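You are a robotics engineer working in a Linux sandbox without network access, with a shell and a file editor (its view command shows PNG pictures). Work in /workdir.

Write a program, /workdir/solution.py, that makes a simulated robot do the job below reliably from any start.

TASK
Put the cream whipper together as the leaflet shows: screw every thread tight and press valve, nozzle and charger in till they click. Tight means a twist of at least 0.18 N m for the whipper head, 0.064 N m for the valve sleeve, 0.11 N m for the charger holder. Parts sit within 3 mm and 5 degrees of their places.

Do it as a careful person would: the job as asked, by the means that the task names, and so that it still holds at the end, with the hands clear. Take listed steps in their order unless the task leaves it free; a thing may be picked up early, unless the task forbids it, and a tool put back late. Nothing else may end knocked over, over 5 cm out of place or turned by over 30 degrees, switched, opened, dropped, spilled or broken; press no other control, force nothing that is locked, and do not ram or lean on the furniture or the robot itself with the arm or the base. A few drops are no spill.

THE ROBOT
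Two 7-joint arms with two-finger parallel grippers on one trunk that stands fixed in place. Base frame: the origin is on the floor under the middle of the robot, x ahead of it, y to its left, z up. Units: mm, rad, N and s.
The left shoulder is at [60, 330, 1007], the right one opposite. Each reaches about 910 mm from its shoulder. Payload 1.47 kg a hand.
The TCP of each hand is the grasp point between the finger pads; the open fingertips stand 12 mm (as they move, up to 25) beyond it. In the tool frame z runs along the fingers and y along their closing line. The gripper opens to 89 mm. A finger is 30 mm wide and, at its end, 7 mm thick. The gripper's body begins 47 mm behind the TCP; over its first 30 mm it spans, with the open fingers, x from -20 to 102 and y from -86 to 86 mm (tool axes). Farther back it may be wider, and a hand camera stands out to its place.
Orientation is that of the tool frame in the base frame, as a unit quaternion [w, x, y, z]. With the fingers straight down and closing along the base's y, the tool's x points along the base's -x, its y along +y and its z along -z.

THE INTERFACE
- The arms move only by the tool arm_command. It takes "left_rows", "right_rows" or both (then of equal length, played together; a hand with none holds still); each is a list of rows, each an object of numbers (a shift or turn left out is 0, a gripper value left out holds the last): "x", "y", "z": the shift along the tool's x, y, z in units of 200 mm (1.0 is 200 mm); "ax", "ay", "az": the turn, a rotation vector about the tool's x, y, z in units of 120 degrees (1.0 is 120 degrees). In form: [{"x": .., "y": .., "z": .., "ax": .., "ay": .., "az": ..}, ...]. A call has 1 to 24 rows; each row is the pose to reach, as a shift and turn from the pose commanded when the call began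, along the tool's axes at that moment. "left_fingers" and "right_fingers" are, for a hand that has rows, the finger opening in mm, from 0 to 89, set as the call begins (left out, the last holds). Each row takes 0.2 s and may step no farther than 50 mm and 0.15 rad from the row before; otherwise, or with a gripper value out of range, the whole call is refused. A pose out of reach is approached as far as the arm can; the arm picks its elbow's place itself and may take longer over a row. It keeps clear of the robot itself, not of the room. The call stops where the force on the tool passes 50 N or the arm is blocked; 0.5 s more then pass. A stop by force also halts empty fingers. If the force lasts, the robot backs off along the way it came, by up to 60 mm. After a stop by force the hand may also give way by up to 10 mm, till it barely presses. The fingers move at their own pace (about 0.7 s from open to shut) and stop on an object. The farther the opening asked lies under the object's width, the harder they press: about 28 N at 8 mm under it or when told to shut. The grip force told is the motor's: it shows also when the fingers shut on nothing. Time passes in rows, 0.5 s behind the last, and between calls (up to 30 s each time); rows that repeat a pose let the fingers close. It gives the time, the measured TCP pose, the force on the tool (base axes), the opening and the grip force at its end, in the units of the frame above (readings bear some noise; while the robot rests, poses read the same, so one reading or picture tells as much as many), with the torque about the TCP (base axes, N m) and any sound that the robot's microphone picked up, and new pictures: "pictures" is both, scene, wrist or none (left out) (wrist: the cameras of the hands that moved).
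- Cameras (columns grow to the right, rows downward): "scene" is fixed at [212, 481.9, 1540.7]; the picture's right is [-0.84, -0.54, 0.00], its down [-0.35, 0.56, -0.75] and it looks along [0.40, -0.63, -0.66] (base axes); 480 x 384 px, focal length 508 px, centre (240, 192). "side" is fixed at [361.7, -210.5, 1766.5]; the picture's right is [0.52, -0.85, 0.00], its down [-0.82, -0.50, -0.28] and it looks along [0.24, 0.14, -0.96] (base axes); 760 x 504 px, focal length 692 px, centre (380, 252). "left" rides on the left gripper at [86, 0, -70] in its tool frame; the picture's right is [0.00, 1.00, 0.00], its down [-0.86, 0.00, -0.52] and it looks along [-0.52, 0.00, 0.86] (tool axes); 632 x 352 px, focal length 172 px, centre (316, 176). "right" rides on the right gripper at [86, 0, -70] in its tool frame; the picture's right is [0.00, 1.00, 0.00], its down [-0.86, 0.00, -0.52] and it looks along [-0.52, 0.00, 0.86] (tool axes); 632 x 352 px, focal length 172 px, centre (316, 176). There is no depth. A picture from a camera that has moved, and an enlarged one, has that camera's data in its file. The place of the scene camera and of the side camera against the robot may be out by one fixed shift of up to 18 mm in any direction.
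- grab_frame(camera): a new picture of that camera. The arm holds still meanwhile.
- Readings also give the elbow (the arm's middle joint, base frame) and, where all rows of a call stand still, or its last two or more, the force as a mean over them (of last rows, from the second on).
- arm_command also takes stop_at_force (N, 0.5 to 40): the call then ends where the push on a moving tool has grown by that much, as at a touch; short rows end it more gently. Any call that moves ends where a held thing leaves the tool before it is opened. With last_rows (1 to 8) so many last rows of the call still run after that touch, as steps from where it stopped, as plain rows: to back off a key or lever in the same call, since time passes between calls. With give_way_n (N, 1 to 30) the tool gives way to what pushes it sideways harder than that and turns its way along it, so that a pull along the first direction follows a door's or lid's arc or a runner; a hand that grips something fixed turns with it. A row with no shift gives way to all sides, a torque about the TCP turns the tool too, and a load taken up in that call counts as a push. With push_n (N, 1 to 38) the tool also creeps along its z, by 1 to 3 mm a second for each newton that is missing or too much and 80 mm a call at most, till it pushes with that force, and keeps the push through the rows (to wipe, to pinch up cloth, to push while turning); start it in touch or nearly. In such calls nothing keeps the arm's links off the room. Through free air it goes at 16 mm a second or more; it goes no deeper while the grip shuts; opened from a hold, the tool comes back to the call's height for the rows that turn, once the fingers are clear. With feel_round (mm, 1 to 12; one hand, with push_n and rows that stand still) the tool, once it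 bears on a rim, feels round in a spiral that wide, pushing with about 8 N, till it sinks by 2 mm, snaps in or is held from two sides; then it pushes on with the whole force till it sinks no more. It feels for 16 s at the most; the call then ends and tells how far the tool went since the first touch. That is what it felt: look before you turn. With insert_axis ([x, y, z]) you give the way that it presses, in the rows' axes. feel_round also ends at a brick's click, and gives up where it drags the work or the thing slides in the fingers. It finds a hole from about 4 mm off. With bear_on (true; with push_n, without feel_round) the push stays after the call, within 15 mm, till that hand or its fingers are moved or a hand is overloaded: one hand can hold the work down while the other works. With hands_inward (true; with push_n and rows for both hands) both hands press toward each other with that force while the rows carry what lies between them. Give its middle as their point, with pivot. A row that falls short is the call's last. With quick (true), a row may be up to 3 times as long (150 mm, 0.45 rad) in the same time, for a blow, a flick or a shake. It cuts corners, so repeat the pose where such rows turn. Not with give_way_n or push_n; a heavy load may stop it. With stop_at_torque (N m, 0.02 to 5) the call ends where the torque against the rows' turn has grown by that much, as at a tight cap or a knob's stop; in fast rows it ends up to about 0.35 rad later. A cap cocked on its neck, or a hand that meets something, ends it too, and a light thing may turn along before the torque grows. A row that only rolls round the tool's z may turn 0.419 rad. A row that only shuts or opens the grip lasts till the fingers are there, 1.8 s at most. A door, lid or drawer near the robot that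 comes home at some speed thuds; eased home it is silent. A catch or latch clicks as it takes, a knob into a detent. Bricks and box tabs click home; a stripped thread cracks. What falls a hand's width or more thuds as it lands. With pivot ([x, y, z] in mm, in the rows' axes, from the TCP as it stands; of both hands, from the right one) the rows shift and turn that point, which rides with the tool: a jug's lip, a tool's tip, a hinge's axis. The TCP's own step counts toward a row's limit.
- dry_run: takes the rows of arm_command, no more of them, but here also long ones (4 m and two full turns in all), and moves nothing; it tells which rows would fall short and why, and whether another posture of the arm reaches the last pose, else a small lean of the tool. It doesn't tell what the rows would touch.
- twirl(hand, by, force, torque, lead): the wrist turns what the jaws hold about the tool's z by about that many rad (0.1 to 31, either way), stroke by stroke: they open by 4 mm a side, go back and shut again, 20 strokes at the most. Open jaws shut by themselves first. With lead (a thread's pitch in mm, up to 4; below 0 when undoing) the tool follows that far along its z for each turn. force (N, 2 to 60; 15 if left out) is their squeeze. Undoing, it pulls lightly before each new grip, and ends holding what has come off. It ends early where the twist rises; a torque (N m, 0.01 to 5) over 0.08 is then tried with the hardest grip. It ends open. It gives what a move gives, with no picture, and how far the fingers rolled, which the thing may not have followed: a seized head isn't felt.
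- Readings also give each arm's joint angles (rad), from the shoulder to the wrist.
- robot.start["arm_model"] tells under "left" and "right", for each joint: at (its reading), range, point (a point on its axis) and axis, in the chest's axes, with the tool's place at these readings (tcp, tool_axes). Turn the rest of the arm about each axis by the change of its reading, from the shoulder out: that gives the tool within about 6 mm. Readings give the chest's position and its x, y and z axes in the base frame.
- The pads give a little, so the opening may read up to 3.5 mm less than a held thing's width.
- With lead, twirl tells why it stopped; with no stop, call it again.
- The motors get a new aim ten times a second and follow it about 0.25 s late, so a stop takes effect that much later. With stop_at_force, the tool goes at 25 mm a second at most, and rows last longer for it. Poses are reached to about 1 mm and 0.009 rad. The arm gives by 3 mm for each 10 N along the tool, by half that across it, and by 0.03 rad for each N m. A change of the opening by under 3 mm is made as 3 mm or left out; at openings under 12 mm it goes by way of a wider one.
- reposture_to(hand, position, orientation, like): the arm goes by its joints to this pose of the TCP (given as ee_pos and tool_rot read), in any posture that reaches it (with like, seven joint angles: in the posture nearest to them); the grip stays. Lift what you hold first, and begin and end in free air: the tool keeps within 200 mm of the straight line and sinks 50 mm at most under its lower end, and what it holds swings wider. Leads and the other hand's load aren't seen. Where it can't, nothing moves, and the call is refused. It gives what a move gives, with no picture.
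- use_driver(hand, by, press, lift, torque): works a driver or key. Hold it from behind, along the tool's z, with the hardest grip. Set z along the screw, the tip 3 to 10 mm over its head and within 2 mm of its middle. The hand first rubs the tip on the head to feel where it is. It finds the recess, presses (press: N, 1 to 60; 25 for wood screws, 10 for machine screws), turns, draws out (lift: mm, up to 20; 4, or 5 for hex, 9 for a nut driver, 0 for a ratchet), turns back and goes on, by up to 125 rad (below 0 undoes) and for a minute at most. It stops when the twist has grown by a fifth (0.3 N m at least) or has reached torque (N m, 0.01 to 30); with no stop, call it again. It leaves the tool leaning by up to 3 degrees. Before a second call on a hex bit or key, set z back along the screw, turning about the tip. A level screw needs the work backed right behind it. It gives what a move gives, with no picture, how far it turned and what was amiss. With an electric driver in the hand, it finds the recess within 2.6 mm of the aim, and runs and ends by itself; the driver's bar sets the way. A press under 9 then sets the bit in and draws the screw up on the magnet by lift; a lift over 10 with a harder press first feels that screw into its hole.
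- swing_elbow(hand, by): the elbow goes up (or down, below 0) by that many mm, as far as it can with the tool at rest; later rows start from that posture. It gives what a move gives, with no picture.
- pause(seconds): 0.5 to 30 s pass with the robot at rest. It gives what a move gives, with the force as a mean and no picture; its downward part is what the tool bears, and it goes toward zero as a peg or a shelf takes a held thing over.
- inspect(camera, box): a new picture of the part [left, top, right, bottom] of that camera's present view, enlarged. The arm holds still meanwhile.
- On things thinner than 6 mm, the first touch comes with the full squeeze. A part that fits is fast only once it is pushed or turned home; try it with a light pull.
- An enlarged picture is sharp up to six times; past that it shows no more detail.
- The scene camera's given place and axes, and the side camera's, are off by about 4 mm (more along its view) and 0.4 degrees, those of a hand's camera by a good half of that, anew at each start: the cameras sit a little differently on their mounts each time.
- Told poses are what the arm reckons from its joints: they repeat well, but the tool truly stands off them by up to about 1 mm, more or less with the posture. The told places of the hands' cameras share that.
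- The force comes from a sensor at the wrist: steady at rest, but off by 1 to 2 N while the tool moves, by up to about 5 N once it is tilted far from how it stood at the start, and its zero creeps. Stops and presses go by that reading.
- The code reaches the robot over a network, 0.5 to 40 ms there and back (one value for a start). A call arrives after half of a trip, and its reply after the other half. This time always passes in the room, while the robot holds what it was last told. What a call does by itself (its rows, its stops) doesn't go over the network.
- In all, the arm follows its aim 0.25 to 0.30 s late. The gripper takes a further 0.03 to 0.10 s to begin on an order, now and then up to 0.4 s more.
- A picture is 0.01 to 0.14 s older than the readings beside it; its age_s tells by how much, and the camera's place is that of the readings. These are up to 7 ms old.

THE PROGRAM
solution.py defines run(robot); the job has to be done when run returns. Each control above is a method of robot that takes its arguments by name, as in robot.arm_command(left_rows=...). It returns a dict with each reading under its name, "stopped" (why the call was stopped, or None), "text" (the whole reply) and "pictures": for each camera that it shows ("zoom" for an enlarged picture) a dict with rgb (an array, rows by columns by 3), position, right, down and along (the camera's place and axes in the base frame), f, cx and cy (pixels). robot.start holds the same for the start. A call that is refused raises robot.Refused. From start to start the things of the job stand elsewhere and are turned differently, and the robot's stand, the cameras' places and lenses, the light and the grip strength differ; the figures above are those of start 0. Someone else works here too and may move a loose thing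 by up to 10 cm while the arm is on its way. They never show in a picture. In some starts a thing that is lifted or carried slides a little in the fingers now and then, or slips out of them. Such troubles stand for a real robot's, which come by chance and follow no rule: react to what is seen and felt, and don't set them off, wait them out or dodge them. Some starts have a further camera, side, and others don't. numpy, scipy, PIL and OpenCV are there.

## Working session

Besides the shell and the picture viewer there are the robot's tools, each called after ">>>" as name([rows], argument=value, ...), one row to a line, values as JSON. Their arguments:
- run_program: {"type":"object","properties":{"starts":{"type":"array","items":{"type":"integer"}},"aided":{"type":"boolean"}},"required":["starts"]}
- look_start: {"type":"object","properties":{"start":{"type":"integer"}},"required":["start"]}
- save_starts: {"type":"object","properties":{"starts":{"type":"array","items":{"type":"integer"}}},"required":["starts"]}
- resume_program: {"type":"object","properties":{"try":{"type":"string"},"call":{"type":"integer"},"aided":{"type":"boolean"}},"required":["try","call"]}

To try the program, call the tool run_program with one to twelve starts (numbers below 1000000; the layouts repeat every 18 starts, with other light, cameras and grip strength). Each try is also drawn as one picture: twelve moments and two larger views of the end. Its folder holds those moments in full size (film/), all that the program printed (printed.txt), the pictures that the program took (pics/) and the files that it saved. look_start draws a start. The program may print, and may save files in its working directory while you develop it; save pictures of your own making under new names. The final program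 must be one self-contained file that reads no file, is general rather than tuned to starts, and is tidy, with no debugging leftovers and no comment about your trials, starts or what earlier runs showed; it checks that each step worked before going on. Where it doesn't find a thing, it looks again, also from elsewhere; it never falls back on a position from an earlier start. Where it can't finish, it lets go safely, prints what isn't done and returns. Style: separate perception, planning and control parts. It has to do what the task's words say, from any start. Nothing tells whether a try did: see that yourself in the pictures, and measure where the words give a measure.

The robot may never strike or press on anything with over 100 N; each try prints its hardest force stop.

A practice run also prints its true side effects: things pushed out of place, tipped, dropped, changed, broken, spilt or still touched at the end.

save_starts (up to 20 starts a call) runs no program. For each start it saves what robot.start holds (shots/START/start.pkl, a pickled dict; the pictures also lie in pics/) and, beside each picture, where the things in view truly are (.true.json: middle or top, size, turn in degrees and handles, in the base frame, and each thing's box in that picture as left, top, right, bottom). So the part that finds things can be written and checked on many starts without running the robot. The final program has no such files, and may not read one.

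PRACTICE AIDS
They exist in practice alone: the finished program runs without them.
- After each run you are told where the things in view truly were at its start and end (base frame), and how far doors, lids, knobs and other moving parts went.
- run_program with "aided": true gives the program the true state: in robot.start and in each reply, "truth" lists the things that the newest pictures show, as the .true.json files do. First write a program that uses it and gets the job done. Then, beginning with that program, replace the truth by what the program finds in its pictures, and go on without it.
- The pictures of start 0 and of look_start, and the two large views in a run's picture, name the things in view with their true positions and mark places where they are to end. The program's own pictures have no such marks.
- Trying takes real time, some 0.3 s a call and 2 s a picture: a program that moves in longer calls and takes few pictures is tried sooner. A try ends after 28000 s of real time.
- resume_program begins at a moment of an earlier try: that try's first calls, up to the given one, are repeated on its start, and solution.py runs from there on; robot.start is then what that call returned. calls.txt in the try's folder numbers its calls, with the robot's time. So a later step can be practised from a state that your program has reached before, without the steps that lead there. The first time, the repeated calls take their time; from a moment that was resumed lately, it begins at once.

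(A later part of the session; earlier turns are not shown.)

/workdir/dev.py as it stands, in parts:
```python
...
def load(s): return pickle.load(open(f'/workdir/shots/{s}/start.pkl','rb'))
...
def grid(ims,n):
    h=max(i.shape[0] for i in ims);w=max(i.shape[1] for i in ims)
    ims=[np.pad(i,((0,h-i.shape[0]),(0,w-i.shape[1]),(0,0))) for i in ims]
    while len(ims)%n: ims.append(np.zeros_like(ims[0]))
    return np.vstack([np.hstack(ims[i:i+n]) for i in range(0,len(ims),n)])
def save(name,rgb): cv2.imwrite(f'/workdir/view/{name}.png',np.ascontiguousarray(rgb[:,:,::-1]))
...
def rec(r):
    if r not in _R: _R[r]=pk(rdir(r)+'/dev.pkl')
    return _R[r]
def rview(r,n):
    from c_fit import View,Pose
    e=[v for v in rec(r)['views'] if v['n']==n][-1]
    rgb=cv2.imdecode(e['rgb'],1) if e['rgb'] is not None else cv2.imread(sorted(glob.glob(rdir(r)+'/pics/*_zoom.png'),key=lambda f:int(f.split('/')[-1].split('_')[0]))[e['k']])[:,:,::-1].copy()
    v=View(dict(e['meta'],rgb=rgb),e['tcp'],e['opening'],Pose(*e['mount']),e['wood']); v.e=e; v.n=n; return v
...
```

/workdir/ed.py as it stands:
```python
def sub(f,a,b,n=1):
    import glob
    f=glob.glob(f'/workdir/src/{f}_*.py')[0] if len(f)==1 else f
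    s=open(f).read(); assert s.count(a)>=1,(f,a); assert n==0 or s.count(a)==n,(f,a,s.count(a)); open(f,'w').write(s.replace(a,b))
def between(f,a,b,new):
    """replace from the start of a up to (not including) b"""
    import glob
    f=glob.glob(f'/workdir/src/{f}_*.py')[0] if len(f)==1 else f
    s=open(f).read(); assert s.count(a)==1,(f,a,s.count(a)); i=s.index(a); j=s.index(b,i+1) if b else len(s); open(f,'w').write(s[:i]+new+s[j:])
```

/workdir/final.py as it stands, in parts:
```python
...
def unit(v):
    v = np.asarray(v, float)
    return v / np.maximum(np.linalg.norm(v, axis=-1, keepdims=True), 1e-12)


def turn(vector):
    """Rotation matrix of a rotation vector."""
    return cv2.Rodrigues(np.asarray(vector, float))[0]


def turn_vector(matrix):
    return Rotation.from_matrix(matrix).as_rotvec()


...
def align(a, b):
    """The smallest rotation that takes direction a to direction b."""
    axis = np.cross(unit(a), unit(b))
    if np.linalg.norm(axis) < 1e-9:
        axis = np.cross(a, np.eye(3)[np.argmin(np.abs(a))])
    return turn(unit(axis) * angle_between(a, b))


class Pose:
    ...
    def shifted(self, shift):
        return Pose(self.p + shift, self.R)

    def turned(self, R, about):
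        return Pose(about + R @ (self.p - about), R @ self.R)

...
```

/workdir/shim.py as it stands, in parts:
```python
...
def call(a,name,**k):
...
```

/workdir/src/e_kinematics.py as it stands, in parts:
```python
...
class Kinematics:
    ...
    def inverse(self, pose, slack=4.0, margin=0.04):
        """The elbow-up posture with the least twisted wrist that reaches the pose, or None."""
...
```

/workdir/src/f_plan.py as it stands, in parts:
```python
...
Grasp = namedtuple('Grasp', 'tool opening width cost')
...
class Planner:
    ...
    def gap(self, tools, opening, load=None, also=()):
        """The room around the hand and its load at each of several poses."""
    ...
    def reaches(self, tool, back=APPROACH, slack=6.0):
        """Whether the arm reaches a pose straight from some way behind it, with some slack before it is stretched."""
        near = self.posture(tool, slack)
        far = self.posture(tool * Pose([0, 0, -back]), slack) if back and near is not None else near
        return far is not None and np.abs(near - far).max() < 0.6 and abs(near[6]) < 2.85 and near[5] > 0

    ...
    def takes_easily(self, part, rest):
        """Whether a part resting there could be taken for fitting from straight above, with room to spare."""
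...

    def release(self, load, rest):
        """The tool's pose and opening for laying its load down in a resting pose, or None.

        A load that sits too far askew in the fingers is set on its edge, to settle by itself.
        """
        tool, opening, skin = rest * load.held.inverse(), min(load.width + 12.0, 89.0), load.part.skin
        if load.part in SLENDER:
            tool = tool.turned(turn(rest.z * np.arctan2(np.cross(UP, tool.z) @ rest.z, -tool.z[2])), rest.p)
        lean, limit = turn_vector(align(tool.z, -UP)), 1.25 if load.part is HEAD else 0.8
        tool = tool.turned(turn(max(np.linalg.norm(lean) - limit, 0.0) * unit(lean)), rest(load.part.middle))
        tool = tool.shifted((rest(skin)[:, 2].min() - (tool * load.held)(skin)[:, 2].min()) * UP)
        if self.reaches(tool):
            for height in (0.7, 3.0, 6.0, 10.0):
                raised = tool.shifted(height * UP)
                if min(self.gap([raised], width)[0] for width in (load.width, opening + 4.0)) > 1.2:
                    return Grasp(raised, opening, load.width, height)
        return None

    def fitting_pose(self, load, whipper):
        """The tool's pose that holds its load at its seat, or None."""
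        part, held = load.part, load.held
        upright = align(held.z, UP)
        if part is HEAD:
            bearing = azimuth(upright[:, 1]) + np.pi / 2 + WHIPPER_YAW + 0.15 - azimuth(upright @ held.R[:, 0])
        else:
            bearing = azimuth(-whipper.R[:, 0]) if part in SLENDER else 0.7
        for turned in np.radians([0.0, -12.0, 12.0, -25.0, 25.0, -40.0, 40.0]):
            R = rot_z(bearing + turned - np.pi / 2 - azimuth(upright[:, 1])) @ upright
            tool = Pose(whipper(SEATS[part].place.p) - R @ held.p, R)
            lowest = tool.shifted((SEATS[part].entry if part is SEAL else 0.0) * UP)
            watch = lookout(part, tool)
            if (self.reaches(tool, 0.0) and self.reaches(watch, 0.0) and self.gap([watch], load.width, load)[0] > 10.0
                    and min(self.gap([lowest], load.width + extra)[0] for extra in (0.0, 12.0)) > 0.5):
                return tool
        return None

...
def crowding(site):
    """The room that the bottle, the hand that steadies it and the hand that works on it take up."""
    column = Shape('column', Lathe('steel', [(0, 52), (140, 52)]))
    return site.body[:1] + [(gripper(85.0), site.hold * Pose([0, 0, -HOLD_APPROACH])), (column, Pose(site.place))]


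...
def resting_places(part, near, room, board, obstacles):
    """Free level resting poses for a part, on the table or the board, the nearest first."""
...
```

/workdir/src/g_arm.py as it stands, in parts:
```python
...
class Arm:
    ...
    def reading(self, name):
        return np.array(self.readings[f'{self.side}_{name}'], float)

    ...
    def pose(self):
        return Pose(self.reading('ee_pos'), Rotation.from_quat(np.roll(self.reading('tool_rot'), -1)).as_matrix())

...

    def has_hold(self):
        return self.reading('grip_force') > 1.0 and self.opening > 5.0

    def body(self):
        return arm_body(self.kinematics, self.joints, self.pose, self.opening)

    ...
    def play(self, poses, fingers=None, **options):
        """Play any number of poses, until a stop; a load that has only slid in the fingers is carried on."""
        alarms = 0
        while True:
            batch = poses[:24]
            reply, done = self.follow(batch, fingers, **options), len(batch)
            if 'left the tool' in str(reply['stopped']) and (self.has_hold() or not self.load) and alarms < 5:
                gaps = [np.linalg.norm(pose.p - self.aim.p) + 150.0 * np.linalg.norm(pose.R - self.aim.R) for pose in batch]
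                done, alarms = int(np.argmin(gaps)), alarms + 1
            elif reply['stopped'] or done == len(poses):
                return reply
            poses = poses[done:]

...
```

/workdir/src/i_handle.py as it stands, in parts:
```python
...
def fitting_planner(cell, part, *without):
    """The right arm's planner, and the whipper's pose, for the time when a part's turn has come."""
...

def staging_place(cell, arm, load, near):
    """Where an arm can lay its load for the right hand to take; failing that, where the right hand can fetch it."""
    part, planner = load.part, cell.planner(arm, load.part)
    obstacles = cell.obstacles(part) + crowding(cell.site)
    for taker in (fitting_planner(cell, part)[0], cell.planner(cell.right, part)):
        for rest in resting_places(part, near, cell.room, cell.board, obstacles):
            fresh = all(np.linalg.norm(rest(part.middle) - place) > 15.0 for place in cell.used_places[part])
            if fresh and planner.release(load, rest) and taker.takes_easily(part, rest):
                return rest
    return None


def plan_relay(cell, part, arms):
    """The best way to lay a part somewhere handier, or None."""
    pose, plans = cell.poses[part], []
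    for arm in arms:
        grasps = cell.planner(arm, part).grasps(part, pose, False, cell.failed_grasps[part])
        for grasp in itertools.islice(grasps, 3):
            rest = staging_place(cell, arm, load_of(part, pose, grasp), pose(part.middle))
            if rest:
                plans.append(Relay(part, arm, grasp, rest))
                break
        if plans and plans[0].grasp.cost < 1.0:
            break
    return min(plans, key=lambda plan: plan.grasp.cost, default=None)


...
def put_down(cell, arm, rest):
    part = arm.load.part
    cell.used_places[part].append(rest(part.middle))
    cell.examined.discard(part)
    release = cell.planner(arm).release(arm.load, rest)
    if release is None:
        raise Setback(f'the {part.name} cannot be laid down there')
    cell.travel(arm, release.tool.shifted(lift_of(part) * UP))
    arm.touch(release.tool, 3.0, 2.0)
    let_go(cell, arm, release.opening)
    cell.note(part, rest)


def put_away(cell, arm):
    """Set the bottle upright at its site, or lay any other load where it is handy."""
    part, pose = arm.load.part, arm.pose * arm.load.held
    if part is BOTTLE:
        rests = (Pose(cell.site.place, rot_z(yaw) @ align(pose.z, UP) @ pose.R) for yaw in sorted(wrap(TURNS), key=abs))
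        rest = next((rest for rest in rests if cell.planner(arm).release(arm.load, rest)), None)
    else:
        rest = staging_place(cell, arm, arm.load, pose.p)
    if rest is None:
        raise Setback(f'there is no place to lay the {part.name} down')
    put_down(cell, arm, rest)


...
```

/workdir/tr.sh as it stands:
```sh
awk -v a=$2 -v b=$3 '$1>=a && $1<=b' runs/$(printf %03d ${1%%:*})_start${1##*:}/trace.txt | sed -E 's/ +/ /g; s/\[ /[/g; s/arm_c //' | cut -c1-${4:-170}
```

```bash
cd /workdir; cat src/c_fit.py | sed -n 60,193p; cat ed.py; cat ih2.py; cat rc.py
```

```text
        ahead = level_grid((620.0, -80.0), (80.0, 240.0), 4.0, TABLE)
        return np.median(sample(self.tone, self.project(ahead))[..., :2], axis=(0, 1))

    def _lighting(self):
        """The brightness that wood has around each pixel."""
        small = self.tone[::8, ::8]
        weight = (np.hypot(small[..., 0], small[..., 1]) < 0.13).astype(np.float32)
        usual = np.median(small[..., 2][weight > 0]) if weight.mean() > 0.05 else np.median(small[..., 2])
        total, share = (cv2.GaussianBlur(image, (0, 0), 9) for image in (weight * small[..., 2], weight))
        return cv2.resize((total + 0.03 * usual) / (share + 0.03), self.tone.shape[1::-1])

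    def project(self, points):
        q = self.camera.local(points)
        return self.centre + self.f * q[..., :2] / np.maximum(q[..., 2:], 1.0)

    def tone_at(self, points):
        return sample(self.tone, self.project(points))

    def sees(self, points):
        """Which points lie in the picture and not behind the camera's own gripper."""
        pixels, size = self.project(points), np.array(self.tone.shape[1::-1])
        seen = np.all((pixels > 3) & (pixels < size - 4), axis=-1)
        eye, half, tip = self.tool.local(self.camera.p), self.opening / 2, finger_tip(self.opening)
        sight = self.tool.local(points) - eye
        boxes = [((-15, half + 0.5, tip - 42), (15, half + 7, tip + 0.5)),
                 ((-9, half + 1, tip - 45), (9, half + 13, tip - 8)),
                 ((-17, half - 4, tip - 80), (17, half + 45, tip - 39)), ((-40, -1, -160), (22, 56, -45))]
        for corner, opposite in boxes:
            for side in ([1, 1, 1], [1, -1, 1]):
                a, b = ((np.multiply(end, side) - eye) / (sight + 1e-9) for end in (corner, opposite))
                enter, leave = np.minimum(a, b).max(axis=-1), np.maximum(a, b).min(axis=-1)
                seen &= (enter >= leave) | (enter <= 0) | (enter >= 1)
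        return seen


def level_grid(centre, half_size, spacing, height):
    """Points of a level rectangle; rows run along x, columns along y."""
    xs, ys = (c + np.arange(-half, half + 1e-6, spacing) for c, half in zip(centre, half_size))
    return np.stack(np.broadcast_arrays(xs[:, None], ys[None], height), -1)


def stitch(whole, tiles):
    """Join enlarged tiles into one picture, evening out their exposures against the whole frame."""
    corners = np.array([[-tile['cx'], -tile['cy']] for tile in tiles])
    origin = corners.min(0)
    height, width = tiles[0]['rgb'].shape[:2]
    places = np.round(corners - origin).astype(int)
    rgb = np.zeros((places[:, 1].max() + height, places[:, 0].max() + width, 3), np.float32)
    filled = np.zeros(rgb.shape[:2], bool)
    for tile, (u, v) in zip(tiles, places):
        k = whole['f'] / tile['f']
        left, top = whole['cx'] - k * tile['cx'], whole['cy'] - k * tile['cy']
        same = cv2.getRectSubPix(whole['rgb'], (int(k * width), int(k * height)),
                                 (left + k * width / 2 - 0.5, top + k * height / 2 - 0.5))
        rgb[v:v + height, u:u + width] = tile['rgb'] * same.mean() / max(tile['rgb'].mean(), 1.0)
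        filled[v:v + height, u:u + width] = True
    rgb[~filled] = cv2.dilate(rgb, np.ones((5, 5)))[~filled]
    return dict(tiles[0], rgb=np.clip(rgb, 0, 255).astype(np.uint8), cx=-origin[0], cy=-origin[1])


def visible(outline, view, blockers=()):
    """The piece of an outline that a view shows; blockers are (shape, pose) pairs that may hide it."""
    keep = view.sees(outline.points)
    for shape, pose in blockers:
        keep &= ~shape.hides(pose.local(outline.points), pose.local(view.camera.p))
    return Outline(*(column[keep] for column in outline))


def edge_strengths(view, outline, offsets):
    """For each outline point, how much like its edge the picture looks at each outward offset (mm)."""
    pixel = np.linalg.norm(outline.points - view.camera.p, axis=1)[:, None, None] / view.f
    width = np.maximum(1.7 * pixel, 0.3) * outline.outward[:, None]
    places = outline.points[:, None] + offsets[:, None] * outline.outward[:, None]
    inner, outer = (np.mean([view.tone_at(places + side * width + shift * outline.tangents[:, None])
                             for shift in (-0.7, 0.0, 0.7)], axis=0) for side in (-1, 1))
    step = np.linalg.norm((inner - outer) / (0.25, 0.3, 0.7), axis=-1)
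    own = np.take_along_axis(likeness(inner) - likeness(outer), outline.colour[:, None, None], -1)[..., 0]
    own = np.where(outline.crease[:, None], np.abs(own), own)
    return step * (0.6 + np.clip(own, -0.4, 0.6))


def settle(outlines, views, centre, reach, slack, drift):
    """The small motion (shift, turn about centre) that best lays outlines on the pictures' edges.

    slack holds the motion's expected spread, a 6 x 6 matrix of its columns; drift is the motion made so far.
    """
    offsets = np.linspace(-reach, reach, 41)
    strength = np.vstack([edge_strengths(view, outline, offsets) for view, outline in zip(views, outlines)])
    before, middle, after = strength[:, :-2], strength[:, 1:-1], strength[:, 2:]
    peaks = np.where((middle >= before) & (middle > after), np.tanh(middle / 0.8), 0.0)
    places = offsets[1:-1] + 0.025 * reach * (after - before) / np.maximum(2 * middle - before - after, 1e-6)
    lever = np.vstack([np.c_[o.outward, np.cross(o.points - centre, o.outward)] for o in outlines])
    stiffness, motion, rows = np.linalg.inv(slack @ slack.T), np.zeros(6), np.arange(len(lever))
    for spread in reach * np.array([1.0, 0.7, 0.5, 0.35, 0.25, 0.2]):
        appeal = peaks / (1 + ((places - (lever @ motion)[:, None]) / spread) ** 2)
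        best = appeal.argmax(axis=1)
        weight = appeal[rows, best] ** 2 / (spread + 0.3) ** 2
        motion = np.linalg.solve(lever.T * weight @ lever + stiffness,
                                 lever.T * weight @ places[rows, best] - stiffness @ drift)
    return motion


def spread(shift, tilt, axes=np.eye(3)):
    """Slack for a fit: spreads of shift (mm) and turn (rad) along the given axes."""
    return np.kron(np.eye(2), axes) * np.r_[np.broadcast_to(shift, 3), np.broadcast_to(tilt, 3)]


def fit(shape, pose, views, reaches, slack, blockers=(), spacing=1.5):
    """Refine a pose so that the shape's edges lie on the pictures' edges."""
    drift, middle = np.zeros(6), getattr(shape, 'middle', np.zeros(3))
    for reach in reaches:
        pairs = [(visible(shape.outline(pose, view.camera.p, spacing), view, blockers), view) for view in views]
        pairs = [(outline, view) for outline, view in pairs if len(outline.points) > 3]
        if not pairs:
            break
        motion = settle(*zip(*pairs), pose(middle), reach, slack, drift)
        pose, drift = pose.turned(turn(motion[3:]), pose(middle)).shifted(motion[:3]), drift + motion
    return pose


def support(shape, pose, views, blockers=(), spacing=1.5):
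    """From 0 to 1: how well the pictures bear out the shape's edges and colours at a pose."""
    marks, count = [], 0
    for view in views:
        whole = shape.outline(pose, view.camera.p, spacing)
        outline = visible(whole, view, blockers)
        if len(outline.points) > 3:
            count += len(whole.points)
            edge = np.tanh(edge_strengths(view, outline, np.linspace(-0.6, 0.6, 5)).max(axis=1) / 0.8)
            inner, outer = (likeness(view.tone_at(outline.points + side * outline.outward)) for side in (-2.2, 2.2))
            own = np.where(outline.crease, 1.0, (inner - outer)[np.arange(len(edge)), outline.colour])
            marks.append(np.sqrt(edge) * (0.25 + 0.75 * ramp(own, 0.0, 0.6)) * ramp(edge, 0.05, 0.25))
    marks = np.concatenate(marks) if marks else np.zeros(1)
    return float(marks.sum() / max(len(marks), 0.5 * count, 1.0))
def sub(f,a,b,n=1):
    import glob
    f=glob.glob(f'/workdir/src/{f}_*.py')[0] if len(f)==1 else f
    s=open(f).read(); assert s.count(a)>=1,(f,a); assert n==0 or s.count(a)==n,(f,a,s.count(a)); open(f,'w').write(s.replace(a,b))
def between(f,a,b,new):
    """replace from the start of a up to (not including) b"""
    import glob
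    f=glob.glob(f'/workdir/src/{f}_*.py')[0] if len(f)==1 else f
    s=open(f).read(); assert s.count(a)==1,(f,a,s.count(a)); i=s.index(a); j=s.index(b,i+1) if b else len(s); open(f,'w').write(s[:i]+new+s[j:])
import sys
from dev import *
from j_job import *
import ih
def hyps(part,held,view):
    tool, anchor = view.tool, held(part.middle)
    shape = Squashed(part, tool.R[:, 1], view.opening + 1.0) if part is SEAL else part
    firm, loose = (spread((4.0, 0.4, 2.0), (0.01, swing, 0.15 if part is HEAD else 0.01), tool.R) for swing in (0.01, 0.15))
    starts = [(held, firm)] + [(held.shifted(slide), firm) for slide in ([-7, 0, 0], [7, 0, 0], [0, 0, 5])]
    starts += [(held.turned(rot_y(swing), anchor), loose) for swing in np.linspace(-1.4, 1.4, 9)]
    F=[fit(shape, tool * start, [view], (4.0, 2.0, 1.0), slack) for start, slack in starts]
    return F,[support(shape,f,[view]) for f in F]
if __name__=='__main__':
    ims=[]
    for d,v in ih.cases(sys.argv[2:],sys.argv[1].split(',')):
        part=ih.N[v.e['load'][0]]; held=Pose(*v.e['load'][1:]); T=v.e['truth'][part.name]; F,S=hyps(part,held,v)
        t=[np.degrees(angle_between(f.z,UP)) for f in F]; i=int(np.argmax(S[:4])); j=4+int(np.argmax(S[4:]))
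        if S[j]>1.08*S[i] or min(T['tilt'],180-T['tilt'])>8:
            print(d[1:].replace('_start',':'),v.n,part.name,'true',T['tilt'],'firm %.0f s%.2f'%(t[i],S[i]),'loose %.0f s%.2f'%(t[j],S[j]),'ratio %.2f'%(S[j]/S[i]))
            c=v.tool(held(part.middle)); ims.append(txt(draw(v,[(part,F[i]),(part,F[j],(255,0,0))],c,max(60,1.6*part.length)*v.f/v.camera.local(c)[2],240,.6),d[1:]+' %d'%v.n))
    save('a',grid(ims[:15],5))
"""regression of recognise on table parts: python rc.py run start.."""
import sys,glob,time
from dev import *
from j_job import *
import shim,io
for s in sys.argv[2:]:
    r='%03d_start%s'%(int(sys.argv[1]),s); R=rec(r); out=[]; t0=time.time(); k=0
    for kind,name,ns,res in R['fits']:
        part=shim.NAMES[name]
        if part not in SLENDER or not res or res[0][2]>900: continue
        V=[rview(r,n) for n in ns]; c=cell_at(r,ns[0]); shim.S.log=io.StringIO(); c.poses={shim.NAMES[k]:Pose(*q) for k,q in V[0].e['poses'].items()}; c.examined=set()
        new=shim.H.recognise(c,part,V,60.); old=Pose(*res); T=V[-1].e['truth'].get(name); k+=1
        if not new or angle_between(new.pose.z,old.z)>.15 or np.linalg.norm(new.pose.p-old.p)>2:
            shim.S.T=V[-1].e['truth']; shim.S.n=ns[-1]; print(r,ns,'OLD',shim.err(part,old),'NEW',new and (shim.err(part,new.pose),round(new.support,2)),flush=True)
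    print(r,k,'%.1fs each'%((time.time()-t0)/k),flush=True)
```

```bash
cd /workdir; cp -r src src_ctx8; cat > e1.py <<'EOF'
from ed import *
sub('g','''    def has_hold(self):
        return''','''    def has_hold(self):
        """Whether the fingers press on something; their force dips for a moment when a load slides."""
        if self.reading('grip_force') <= 1.0:
            self.call('pause', seconds=0.8)
        return''')
sub('g',"(self.has_hold() or not self.load)","(not self.load or self.has_hold())")
between('f','    def release(self, load, rest):','    def fitting_pose','''    def release(self, load, rest, worst=10.0):
        """The gentlest way to lay a load down in a resting pose, or None; its cost is about how far the load falls.

        A load that sits too far askew in the fingers is set on its edge, to settle by itself.
        """
        exact, opening, skin = rest * load.held.inverse(), min(load.width + 12.0, 89.0), load.part.skin
        if load.part in SLENDER:
            exact = exact.turned(turn(rest.z * np.arctan2(np.cross(UP, exact.z) @ rest.z, -exact.z[2])), rest.p)
        lean = turn_vector(align(exact.z, -UP))
        for limit, penalty in ((1.25 if load.part is HEAD else 0.8, 0.0), (0.4, 11.0), (0.0, 11.0)):
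            tool = exact.turned(turn(max(np.linalg.norm(lean) - limit, 0.0) * unit(lean)), rest(load.part.middle))
            tool = tool.shifted((rest(skin)[:, 2].min() - (tool * load.held)(skin)[:, 2].min()) * UP)
            heights = [height for height in (0.7, 3.0, 6.0, 10.0, 14.0, 19.0) if height + penalty <= worst]
            for height in heights if heights and self.reaches(tool) else ():
                raised = tool.shifted(height * UP)
                if min(self.gap([raised], width)[0] for width in (load.width, opening + 4.0)) > 1.2:
                    return Grasp(raised, opening, load.width, height + penalty)
        return None

''')
between('i','def staging_place','def plan_relay','''def staging_place(cell, arm, load, near, worst=10.0):
    """Where an arm can lay its load for the right hand to take; failing that, where the right hand can fetch it."""
    part, planner = load.part, cell.planner(arm, load.part)
    obstacles = cell.obstacles(part) + crowding(cell.site)
    for taker in (fitting_planner(cell, part)[0], cell.planner(cell.right, part)):
        for rest in resting_places(part, near, cell.room, cell.board, obstacles):
            fresh = all(np.linalg.norm(rest(part.middle) - place) > 15.0 for place in cell.used_places[part])
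            if fresh and planner.release(load, rest, worst) and taker.takes_easily(part, rest):
                return rest
    return None


''')
sub('i',"release = cell.planner(arm).release(arm.load, rest)\n    if release is None","release = cell.planner(arm).release(arm.load, rest, np.inf)\n    if release is None")
sub('i',"rest = staging_place(cell, arm, arm.load, pose.p)","rest = staging_place(cell, arm, arm.load, pose.p) or staging_place(cell, arm, arm.load, pose.p, np.inf)")
EOF
python e1.py; sed -n 100,106p src/f_plan.py; cat dev.py | head -80; ls runs 2>/dev/null | tail -5; ls
```

```text
            frame = Pose(pose(part.middle), np.stack([np.cross(closing, along), closing, along], 1))
            if abs(closing[2]) < 0.3 and -along @ pose.z > pose.z[2]:
                cost = 2.0 * angle_between(-along, pose.z) + 4.0 * abs(closing[2])
                grips.append(Grip(frame, 2 * part.radius, (0.0, 7.0, -7.0, 12.0, -12.0), (10.0, 5.0, 2.5, 1.0), cost))
        return grips

    @staticmethod
import pickle,json,glob,numpy as np,cv2
def load(s): return pickle.load(open(f'/workdir/shots/{s}/start.pkl','rb'))
def truth(s):
    T={}
    for f in glob.glob(f'/workdir/shots/{s}/pics/*.true.json'):
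        for t in json.load(open(f))['things']: T[t['name']]=t
    return T
def proj(p,X):
    d=np.asarray(X,float)-np.asarray(p['position'])
    z=d@np.asarray(p['along'])
    return np.stack([p['cx']+p['f']*(d@np.asarray(p['right']))/z,p['cy']+p['f']*(d@np.asarray(p['down']))/z],-1)
def ortho(p,z=780,xr=(350,1000),yr=(-500,600),res=2):
    xs=np.arange(xr[1],xr[0],-res);ys=np.arange(yr[1],yr[0],-res)
    X=np.stack(np.broadcast_arrays(xs[:,None],ys[None],z),-1)
    uv=proj(p,X).astype(np.float32)-0.5
    return cv2.remap(p['rgb'],uv[...,0],uv[...,1],cv2.INTER_LINEAR)
def grid(ims,n):
    h=max(i.shape[0] for i in ims);w=max(i.shape[1] for i in ims)
    ims=[np.pad(i,((0,h-i.shape[0]),(0,w-i.shape[1]),(0,0))) for i in ims]
    while len(ims)%n: ims.append(np.zeros_like(ims[0]))
    return np.vstack([np.hstack(ims[i:i+n]) for i in range(0,len(ims),n)])
def save(name,rgb): cv2.imwrite(f'/workdir/view/{name}.png',np.ascontiguousarray(rgb[:,:,::-1]))
def pic(path):
    p=json.load(open(path.replace('.png','.json')))
    p={k:(np.array(v) if isinstance(v,list) else v) for k,v in p.items()}
    p['rgb']=cv2.imread(path)[:,:,::-1].copy();return p
def plane(p,o,ex,ey,xr,yr,res,step=10,lab=True):
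    xs=np.arange(xr[0],xr[1],res);ys=np.arange(yr[0],yr[1],res)
    X=np.asarray(o,float)+xs[None,:,None]*np.asarray(ex)+ys[:,None,None]*np.asarray(ey)
    uv=proj(p,X).astype(np.float32)-0.5
    im=cv2.remap(p['rgb'],uv[...,0],uv[...,1],cv2.INTER_CUBIC)
    im=(255*(im/255.)**0.6).astype(np.uint8);ov=im.copy()
    for x in np.arange(np.ceil(xr[0]/step)*step,xr[1],step):
        u=int(round((x-xr[0])/res));cv2.line(ov,(u,0),(u,im.shape[0]),(0,255,255),1)
        if lab:cv2.putText(im,'%g'%x,(u+1,10),0,0.33,(255,255,0),1)
    for y in np.arange(np.ceil(yr[0]/step)*step,yr[1],step):
        v=int(round((y-yr[0])/res));cv2.line(ov,(0,v),(im.shape[1],v),(0,255,255),1)
        if lab:cv2.putText(im,'%g'%y,(0,v-1),0,0.33,(255,255,0),1)
    return cv2.addWeighted(im,0.75,ov,0.25,0)
def pk(f): return pickle.load(open(f,'rb'))
def data(s): return pk(f'/workdir/runs/00{6 if s<9 else 7}_start{s}/data.pkl')
def mk(p,mount=None,wood=None):
    from c_fit import View,CAMERA_MOUNT
    return View(p,p['tcp'][0],p.get('w',88.8),mount or CAMERA_MOUNT,wood)
def mosaic(D,h,mount=None):
    from c_fit import stitch
    return mk(stitch(D[h+'_full'],D[h+'_tiles']),mount)
def top(v,z=790,xr=(380,900),yr=(-450,480),res=1.0):
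    xs=np.arange(xr[1],xr[0],-res);ys=np.arange(yr[1],yr[0],-res)
    X=np.stack(np.broadcast_arrays(xs[:,None],ys[None],z),-1)
    return cv2.remap(v.rgb,v.project(X).astype(np.float32),None,cv2.INTER_LINEAR)
import sys; sys.path.insert(0,'/workdir/src'); np.set_printoptions(precision=2,suppress=True)

def draw(v,items,centre=None,size=None,out=None,gamma=0.7):
    """items: (shape,pose[,colour])"""
    from c_fit import visible
    k=1 if size is None else out/size
    im=(255*(v.rgb/255.)**gamma).astype(np.uint8); o=np.zeros(2)
    if centre is not None:
        u=v.project(np.asarray(centre,float)); o=u-size/2
        im=cv2.warpAffine(im,np.array([[k,0,-o[0]*k],[0,k,-o[1]*k]]),(out,out),flags=cv2.INTER_CUBIC)
    im=np.ascontiguousarray(im)
    for it in items:
        ol=it[0] if len(it)==1 else visible(it[0].outline(it[1],v.camera.p,2.0),v)
        for u in (v.project(ol.points)-o)*k: cv2.circle(im,(int(round(u[0]*4)),int(round(u[1]*4))),3,it[2] if len(it)>2 else (0,255,0),-1,cv2.LINE_AA,2)
    return im
def txt(im,t,y=11): cv2.putText(im,t,(2,y),0,0.4,(255,255,0),1,cv2.LINE_AA); return im
def over(s,D=None):
    from a_geometry import Pose
    D=D or data(s); M=pk('/workdir/mounts.pkl')
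    return [mosaic(D,h,Pose(*M[s,h])) for h in('left','right')],D['truth']
def rdir(r): return glob.glob(f'/workdir/runs/{int(r):03d}_start*')[0] if str(r).isdigit() else f'/workdir/runs/{r}'
_R={}
def rec(r):
    if r not in _R: _R[r]=pk(rdir(r)+'/dev.pkl')
    return _R[r]
def rview(r,n):
    from c_fit import View,Pose
    e=[v for v in rec(r)['views'] if v['n']==n][-1]
    rgb=cv2.imdecode(e['rgb'],1) if e['rgb'] is not None else cv2.imread(sorted(glob.glob(rdir(r)+'/pics/*_zoom.png'),key=lambda f:int(f.split('/')[-1].split('_')[0]))[e['k']])[:,:,::-1].copy()
044_start51
044_start52
044_start53
044_start54
044_start55
__pycache__
base0.py
build.py
c0.py
c1.py
c2.py
c3.py
c4.py
c5.py
c6.py
c7.py
cal.pkl
collect1.py
dev.py
dry.py
e1.py
ed.py
fin.py
final.py
g.py
hd.py
hd2.py
ih.py
ih2.py
k0.py
k1.py
k2.py
k3.py
lg.py
mounts.pkl
p0.py
p1.py
pics
rc.py
ref.pkl
resume_solution.py
runs
s1.py
s2.py
s3.py
s4.py
shim.py
shim_solution.py
shots
solution.py
src
src_ctx8
start0
sv.py
t0.py
t1.py
t_seal.py
t_seal2.py
t_site.py
tr.sh
view
xp.py
```

```bash
cd /workdir; cat ih.py; ./tr.sh 44:55 268 286 230
```

```text
"""in-hand evaluation over recorded runs: python ih.py part runs..."""
import sys,glob,os
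from dev import *
from j_job import *
N={p.name:p for p in PARTS}
def cases(runs,names):
    for r in runs:
        for d in sorted(glob.glob(f'/workdir/runs/{int(r):03d}_start*')):
            d=os.path.basename(d)
            if not os.path.exists(f'/workdir/runs/{d}/dev.pkl'): continue
            for e in rec(d)['views']:
                if e['who']=='sight_load' and e['load'][0] in names: yield d,rview(d,e['n'])
if __name__=='__main__':
    ims=[]
    for d,v in cases(sys.argv[2:],sys.argv[1].split(',')):
        part=N[v.e['load'][0]]; held=Pose(*v.e['load'][1:]); T=v.e['truth'][part.name]; m=part.middle+([0,9,6] if part is HEAD else 0)
        t=v.tool.local(np.array(T['centre'],float)); s=find_in_hand(part,held,v)
        print(d[1:].replace('_start',':'),v.n,part.name,'pred',(held(m)-t).round(1),'seen',(s.pose(m)-t).round(1),'s%.2f'%s.support,'t',T['tilt'])
        c=v.tool(held(part.middle)); ims.append(draw(v,[(part,v.tool*s.pose)],c,max(60,1.6*part.length)*v.f/v.camera.local(c)[2],250,.6))
    save('a',grid(ims[:12],4))
269 433.9 r go<pick<fit_next p[600.2 -101.7 854.7] b27 l0 dq0.02 F[0.1 -0.1 0.5] Tz0.000 w55.3/0.1 
270 437.1 r touch<pick<fit_next p[599.9 -101.9 817.3] b27 l0 dq0.02 F[0.3 0.2 0.3] Tz-0.010 w55.3/0.1 
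271 438.2 r grip<pick<fit_next p[600. -101.9 818.4] b27 l0 dq0.02 F[-0.5 -0.2 2.5] Tz-0.020 w27.5/3.2 
272 439.4 r go<pick<fit_next p[599.5 -101.5 841.5] b27 l0 dq0.02 F[-0.3 0.1 0.3] Tz-0.020 w27.5/2.8 
273 448.4 r travel<put_on<fit_next p[606.7 -357.1 930.6] b40 l0 dq0.02 F[-0.3 -0.1 0.3] Tz-0.020 w27.5/2.9 
274 449.4 r travel<put_on<fit_next p[582. -329.8 958.8] b40 l0 dq0.04 F[-0.1 -0.1 0.2] Tz-0.010 w27.5/2.9 
277 451.4 r go<put_on<fit_next p[629.5 -290.2 950.9] b40 l0 dq0.06 F[0.1 -0.6 0.4] Tz-0.010 w27.5/2.1 
278 454.0 r touch<lower<put_on p[629.4 -289.8 940. ] b40 l0 dq0.06 F[0. 0.2 0.8] Tz-0.010 w28.8/0.5 the force on the tool changed by as much as was asked 
279 455.1 r grip<let_go<put_on p[629.4 -289.8 939.8] b40 l0 dq0.06 F[-0.5 -0.1 0.5] Tz-0.010 w54.4/0.1 
280 456.5 r go<let_go<put_on p[628.9 -290.1 985.2] b40 l0 dq0.06 F[0.1 0.3 0.1] Tz-0.010 w54.4/0.0 thud 
281 457.9 r travel<examine<fit_next p[547.5 -260.7 1013.2] b56 l0 dq0.12 F[-0.6 -0.4 0.2] Tz-0.010 w54.4/0.0 thud, thud, thud, thud 
283 460.3 r travel<examine<fit_next p[549. -398.8 991.7] b4 l17 dq0.03 F[-0.4 -0.2 0.4] Tz0.000 w54.4/0.1 
285 461.8 r travel<examine<fit_next p[540.2 -449.9 1075.6] b4 l17 dq0.11 F[-0.3 0. 0. ] Tz-0.010 w54.4/0.2 
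```

```bash
cd /workdir; sed -n 80,120p dev.py; python lg.py 44 55 262 290
```

```text
    rgb=cv2.imdecode(e['rgb'],1) if e['rgb'] is not None else cv2.imread(sorted(glob.glob(rdir(r)+'/pics/*_zoom.png'),key=lambda f:int(f.split('/')[-1].split('_')[0]))[e['k']])[:,:,::-1].copy()
    v=View(dict(e['meta'],rgb=rgb),e['tcp'],e['opening'],Pose(*e['mount']),e['wood']); v.e=e; v.n=n; return v
def cell_at(r,n):
    """Cell rebuilt from a saved state"""
    import shim,h_cell
    st=rec(r)['states']; n=max(k for k in st if k<=n); d=st[n]
    class R: start=d['readings']
    c=h_cell.Cell(R); shim.undump(c,d); c.T=d['T']; shim.S.log=sys.stdout; return c
def film(r,ks,n=3,f=0.5):
    fs=sorted(glob.glob(rdir(r)+'/film/*.png')); save('a',grid([cv2.resize(cv2.imread(fs[k])[:,:,::-1],None,fx=f,fy=f,interpolation=cv2.INTER_AREA) for k in ks],n))
== 044_start55
264  see seal at [ 599.5 -102.8 795. ] tilt0 az-45 ERR[ 0.5 -1.8 -0. ] t0 s1.02 [262, 264]
264 PICK right seal cost0.0 open55 lean0
268  confirm seal at [ 600.1 -102. 795. ] tilt0 az-45 ERR[ 1.1 -1. -0. ] t0
272  holds w27.5 f2.8
272  route 4 6s [ 599.9 -101.8 841.4] [ 582.3 -330.3 959.4]
275  whipper s0.68 bottle at [ 628.8 -290.5 847.5] tilt0 az0 ERR[-0.2 -1.5 0.5] t0
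276  inhand s0.95 seal at [ 581.6 -330.2 935.2] tilt0 az-32 ERR[-0.4 -1.2 -0.8] t0 moved [-0.6 0.1 0.2] 0.2deg 276
278  lower True off [0.3 0.3 3.3]
280  heard thud in ['go', 'let_go', 'put_on']
281  heard thud, thud, thud, thud in ['travel', 'examine', 'fit_next']
284  see seal NONE [282, 284]
289  see seal NONE [286, 289]
289 >> Setback: the seal is not where it was.
```

```bash
cd /workdir; cat > t5.py <<'EOF'
from dev import *
from j_job import *
r='044_start55'
for e in rec(r)['views']:
    if 274<=e['n']<=289: print(e['n'],e['who'],{k:(np.round(t['centre'],1).tolist(),t['tilt']) for k,t in e['truth'].items() if k in('seal','bottle')})
st=rec(r)['states']; print([k for k in st if 270<k<292])
for k in st:
    if 270<k<292: T=st[k]['T']; print(k,T.get('seal'))
v=rview(r,275); w=rview(r,276); a=rview(r,282)
save('a',grid([cv2.resize(x.rgb,None,fx=.8,fy=.8) for x in (v,w,a,rview(r,284))],2))
EOF
python t5.py; grep -n "" runs/044_start55/calls.txt | sed -n 277,282p | cut -c1-300; grep -h "lower" runs/04[0-4]_start*/log.txt | awk '{print $3,$4,$5,$6,$7}' | head -0; for r in runs/04[0-4]_start*; do grep -A4 "inhand.*seal" $r/log.txt | grep -E "lower|heard" | tr '\n' ' '; echo $r; done | head -50
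```

```text
275 put_on {'bottle': ([629.0, -289.0, 847.0], 0), 'seal': ([582.0, -329.0, 935.0], 0)}
276 sight_load {'bottle': ([629.0, -289.0, 847.0], 0), 'seal': ([582.0, -329.0, 936.0], 0)}
282 examine {'bottle': ([629.0, -289.0, 847.0], 0), 'seal': ([582.0, -590.0, 54.0], 107)}
284 examine {'bottle': ([629.0, -289.0, 847.0], 0), 'seal': ([443.0, -815.0, 5.0], 0)}
286 examine {'bottle': ([629.0, -289.0, 848.0], 0), 'seal': ([443.0, -815.0, 5.0], 0)}
289 examine {'bottle': ([629.0, -289.0, 848.0], 0), 'seal': ([443.0, -815.0, 5.0], 0)}
[280, 289]
280 {'name': 'red seal', 'centre': [508.0, -319.0, 800.0], 'size': [42.0, 42.0, 10.0], 'yaw': 91.0, 'tilt': 124, 'foot_top_z': [776.0, 824.0], 'n': 280}
289 {'name': 'red seal', 'centre': [443.0, -815.0, 5.0], 'size': [42.0, 42.0, 10.0], 'yaw': 55.0, 'tilt': 0, 'foot_top_z': [0.0, 10.0], 'n': 289}
277:277 451.4 s arm_command
278:278 454.0 s arm_command
279:279 455.1 s arm_command
280:280 456.5 s arm_command
281:281 457.9 s arm_command
282:282 457.9 s inspect
runs/040_start9
  318 #201   lower True off [0.5 0.  5.4] runs/041_start18
  434 #269   lower True off [0.4 0.5 4.7] runs/041_start19
  352 #236   lower True off [ 0.  -0.3  3.4] runs/041_start20
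  339 #230   lower True off [-0.3  0.   3.6] runs/041_start21
  252 #169   lower True off [ 0.3 -0.4  2.8] runs/041_start22
  278 #188   lower True off [ 0.5 -0.   5. ] runs/041_start23
  476 #305   lower True off [ 0.1 -0.9  3.8] runs/041_start24
  355 #221   lower True off [0.8 0.4 5.8] runs/041_start25
runs/041_start26
  351 #234   lower True off [0.4 0.3 2.2] runs/041_start27
  397 #250   lower True off [-0.  -0.4  3.4] runs/041_start31
  478 #291   lower True off [-0.  -0.1  2.9] runs/041_start32
  374 #219   lower True off [ 0.3 -0.4  4.6] runs/042_start36
  624 #366   lower True off [-0.1 -0.1  4.4] runs/042_start37
runs/042_start38
  382 #239   lower True off [-0.2 -0.6  2.7] runs/042_start39
runs/043_start40
  654 #395   lower False off [ 0.4 -0.3  6.4]   660 #401   lower False off [ 0.4 -0.4  6.3] runs/043_start41
 1153 #617   lower False off [ 0.5 -0.2  6.4] runs/043_start42
runs/043_start43
  478 #288   lower True off [0.1 0.1 1.3] runs/044_start44
  407 #252   lower True off [ 0.5 -0.3  5.9] runs/044_start45
  459 #372   lower True off [ 0.1 -0.4  2.9] runs/044_start46
  468 #288   lower True off [0.1 0.4 5.3] runs/044_start47
  475 #288   lower True off [0.4 0.3 4.1] runs/044_start48
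  411 #247   lower True off [0.5 0.1 5.4] runs/044_start49
  431 #271   lower True off [-0.2 -0.2  4.6] runs/044_start50
  303 #192   lower True off [-0.1 -0.3  3.2] runs/044_start51
  398 #228   lower True off [ 0.4 -0.5  4.3] runs/044_start52
  313 #192   lower True off [0.  0.2 3.1] runs/044_start53
  380 #235   lower True off [0.6 0.2 5.5] runs/044_start54
  454 #278   lower True off [0.3 0.3 3.3]   456 #280   heard thud in ['go', 'let_go', 'put_on']   458 #281   heard thud, thud, thud, thud in ['travel', 'examine', 'fit_next'] runs/044_start55grep: runs/040_start9/log.txt: No such file or directory
```

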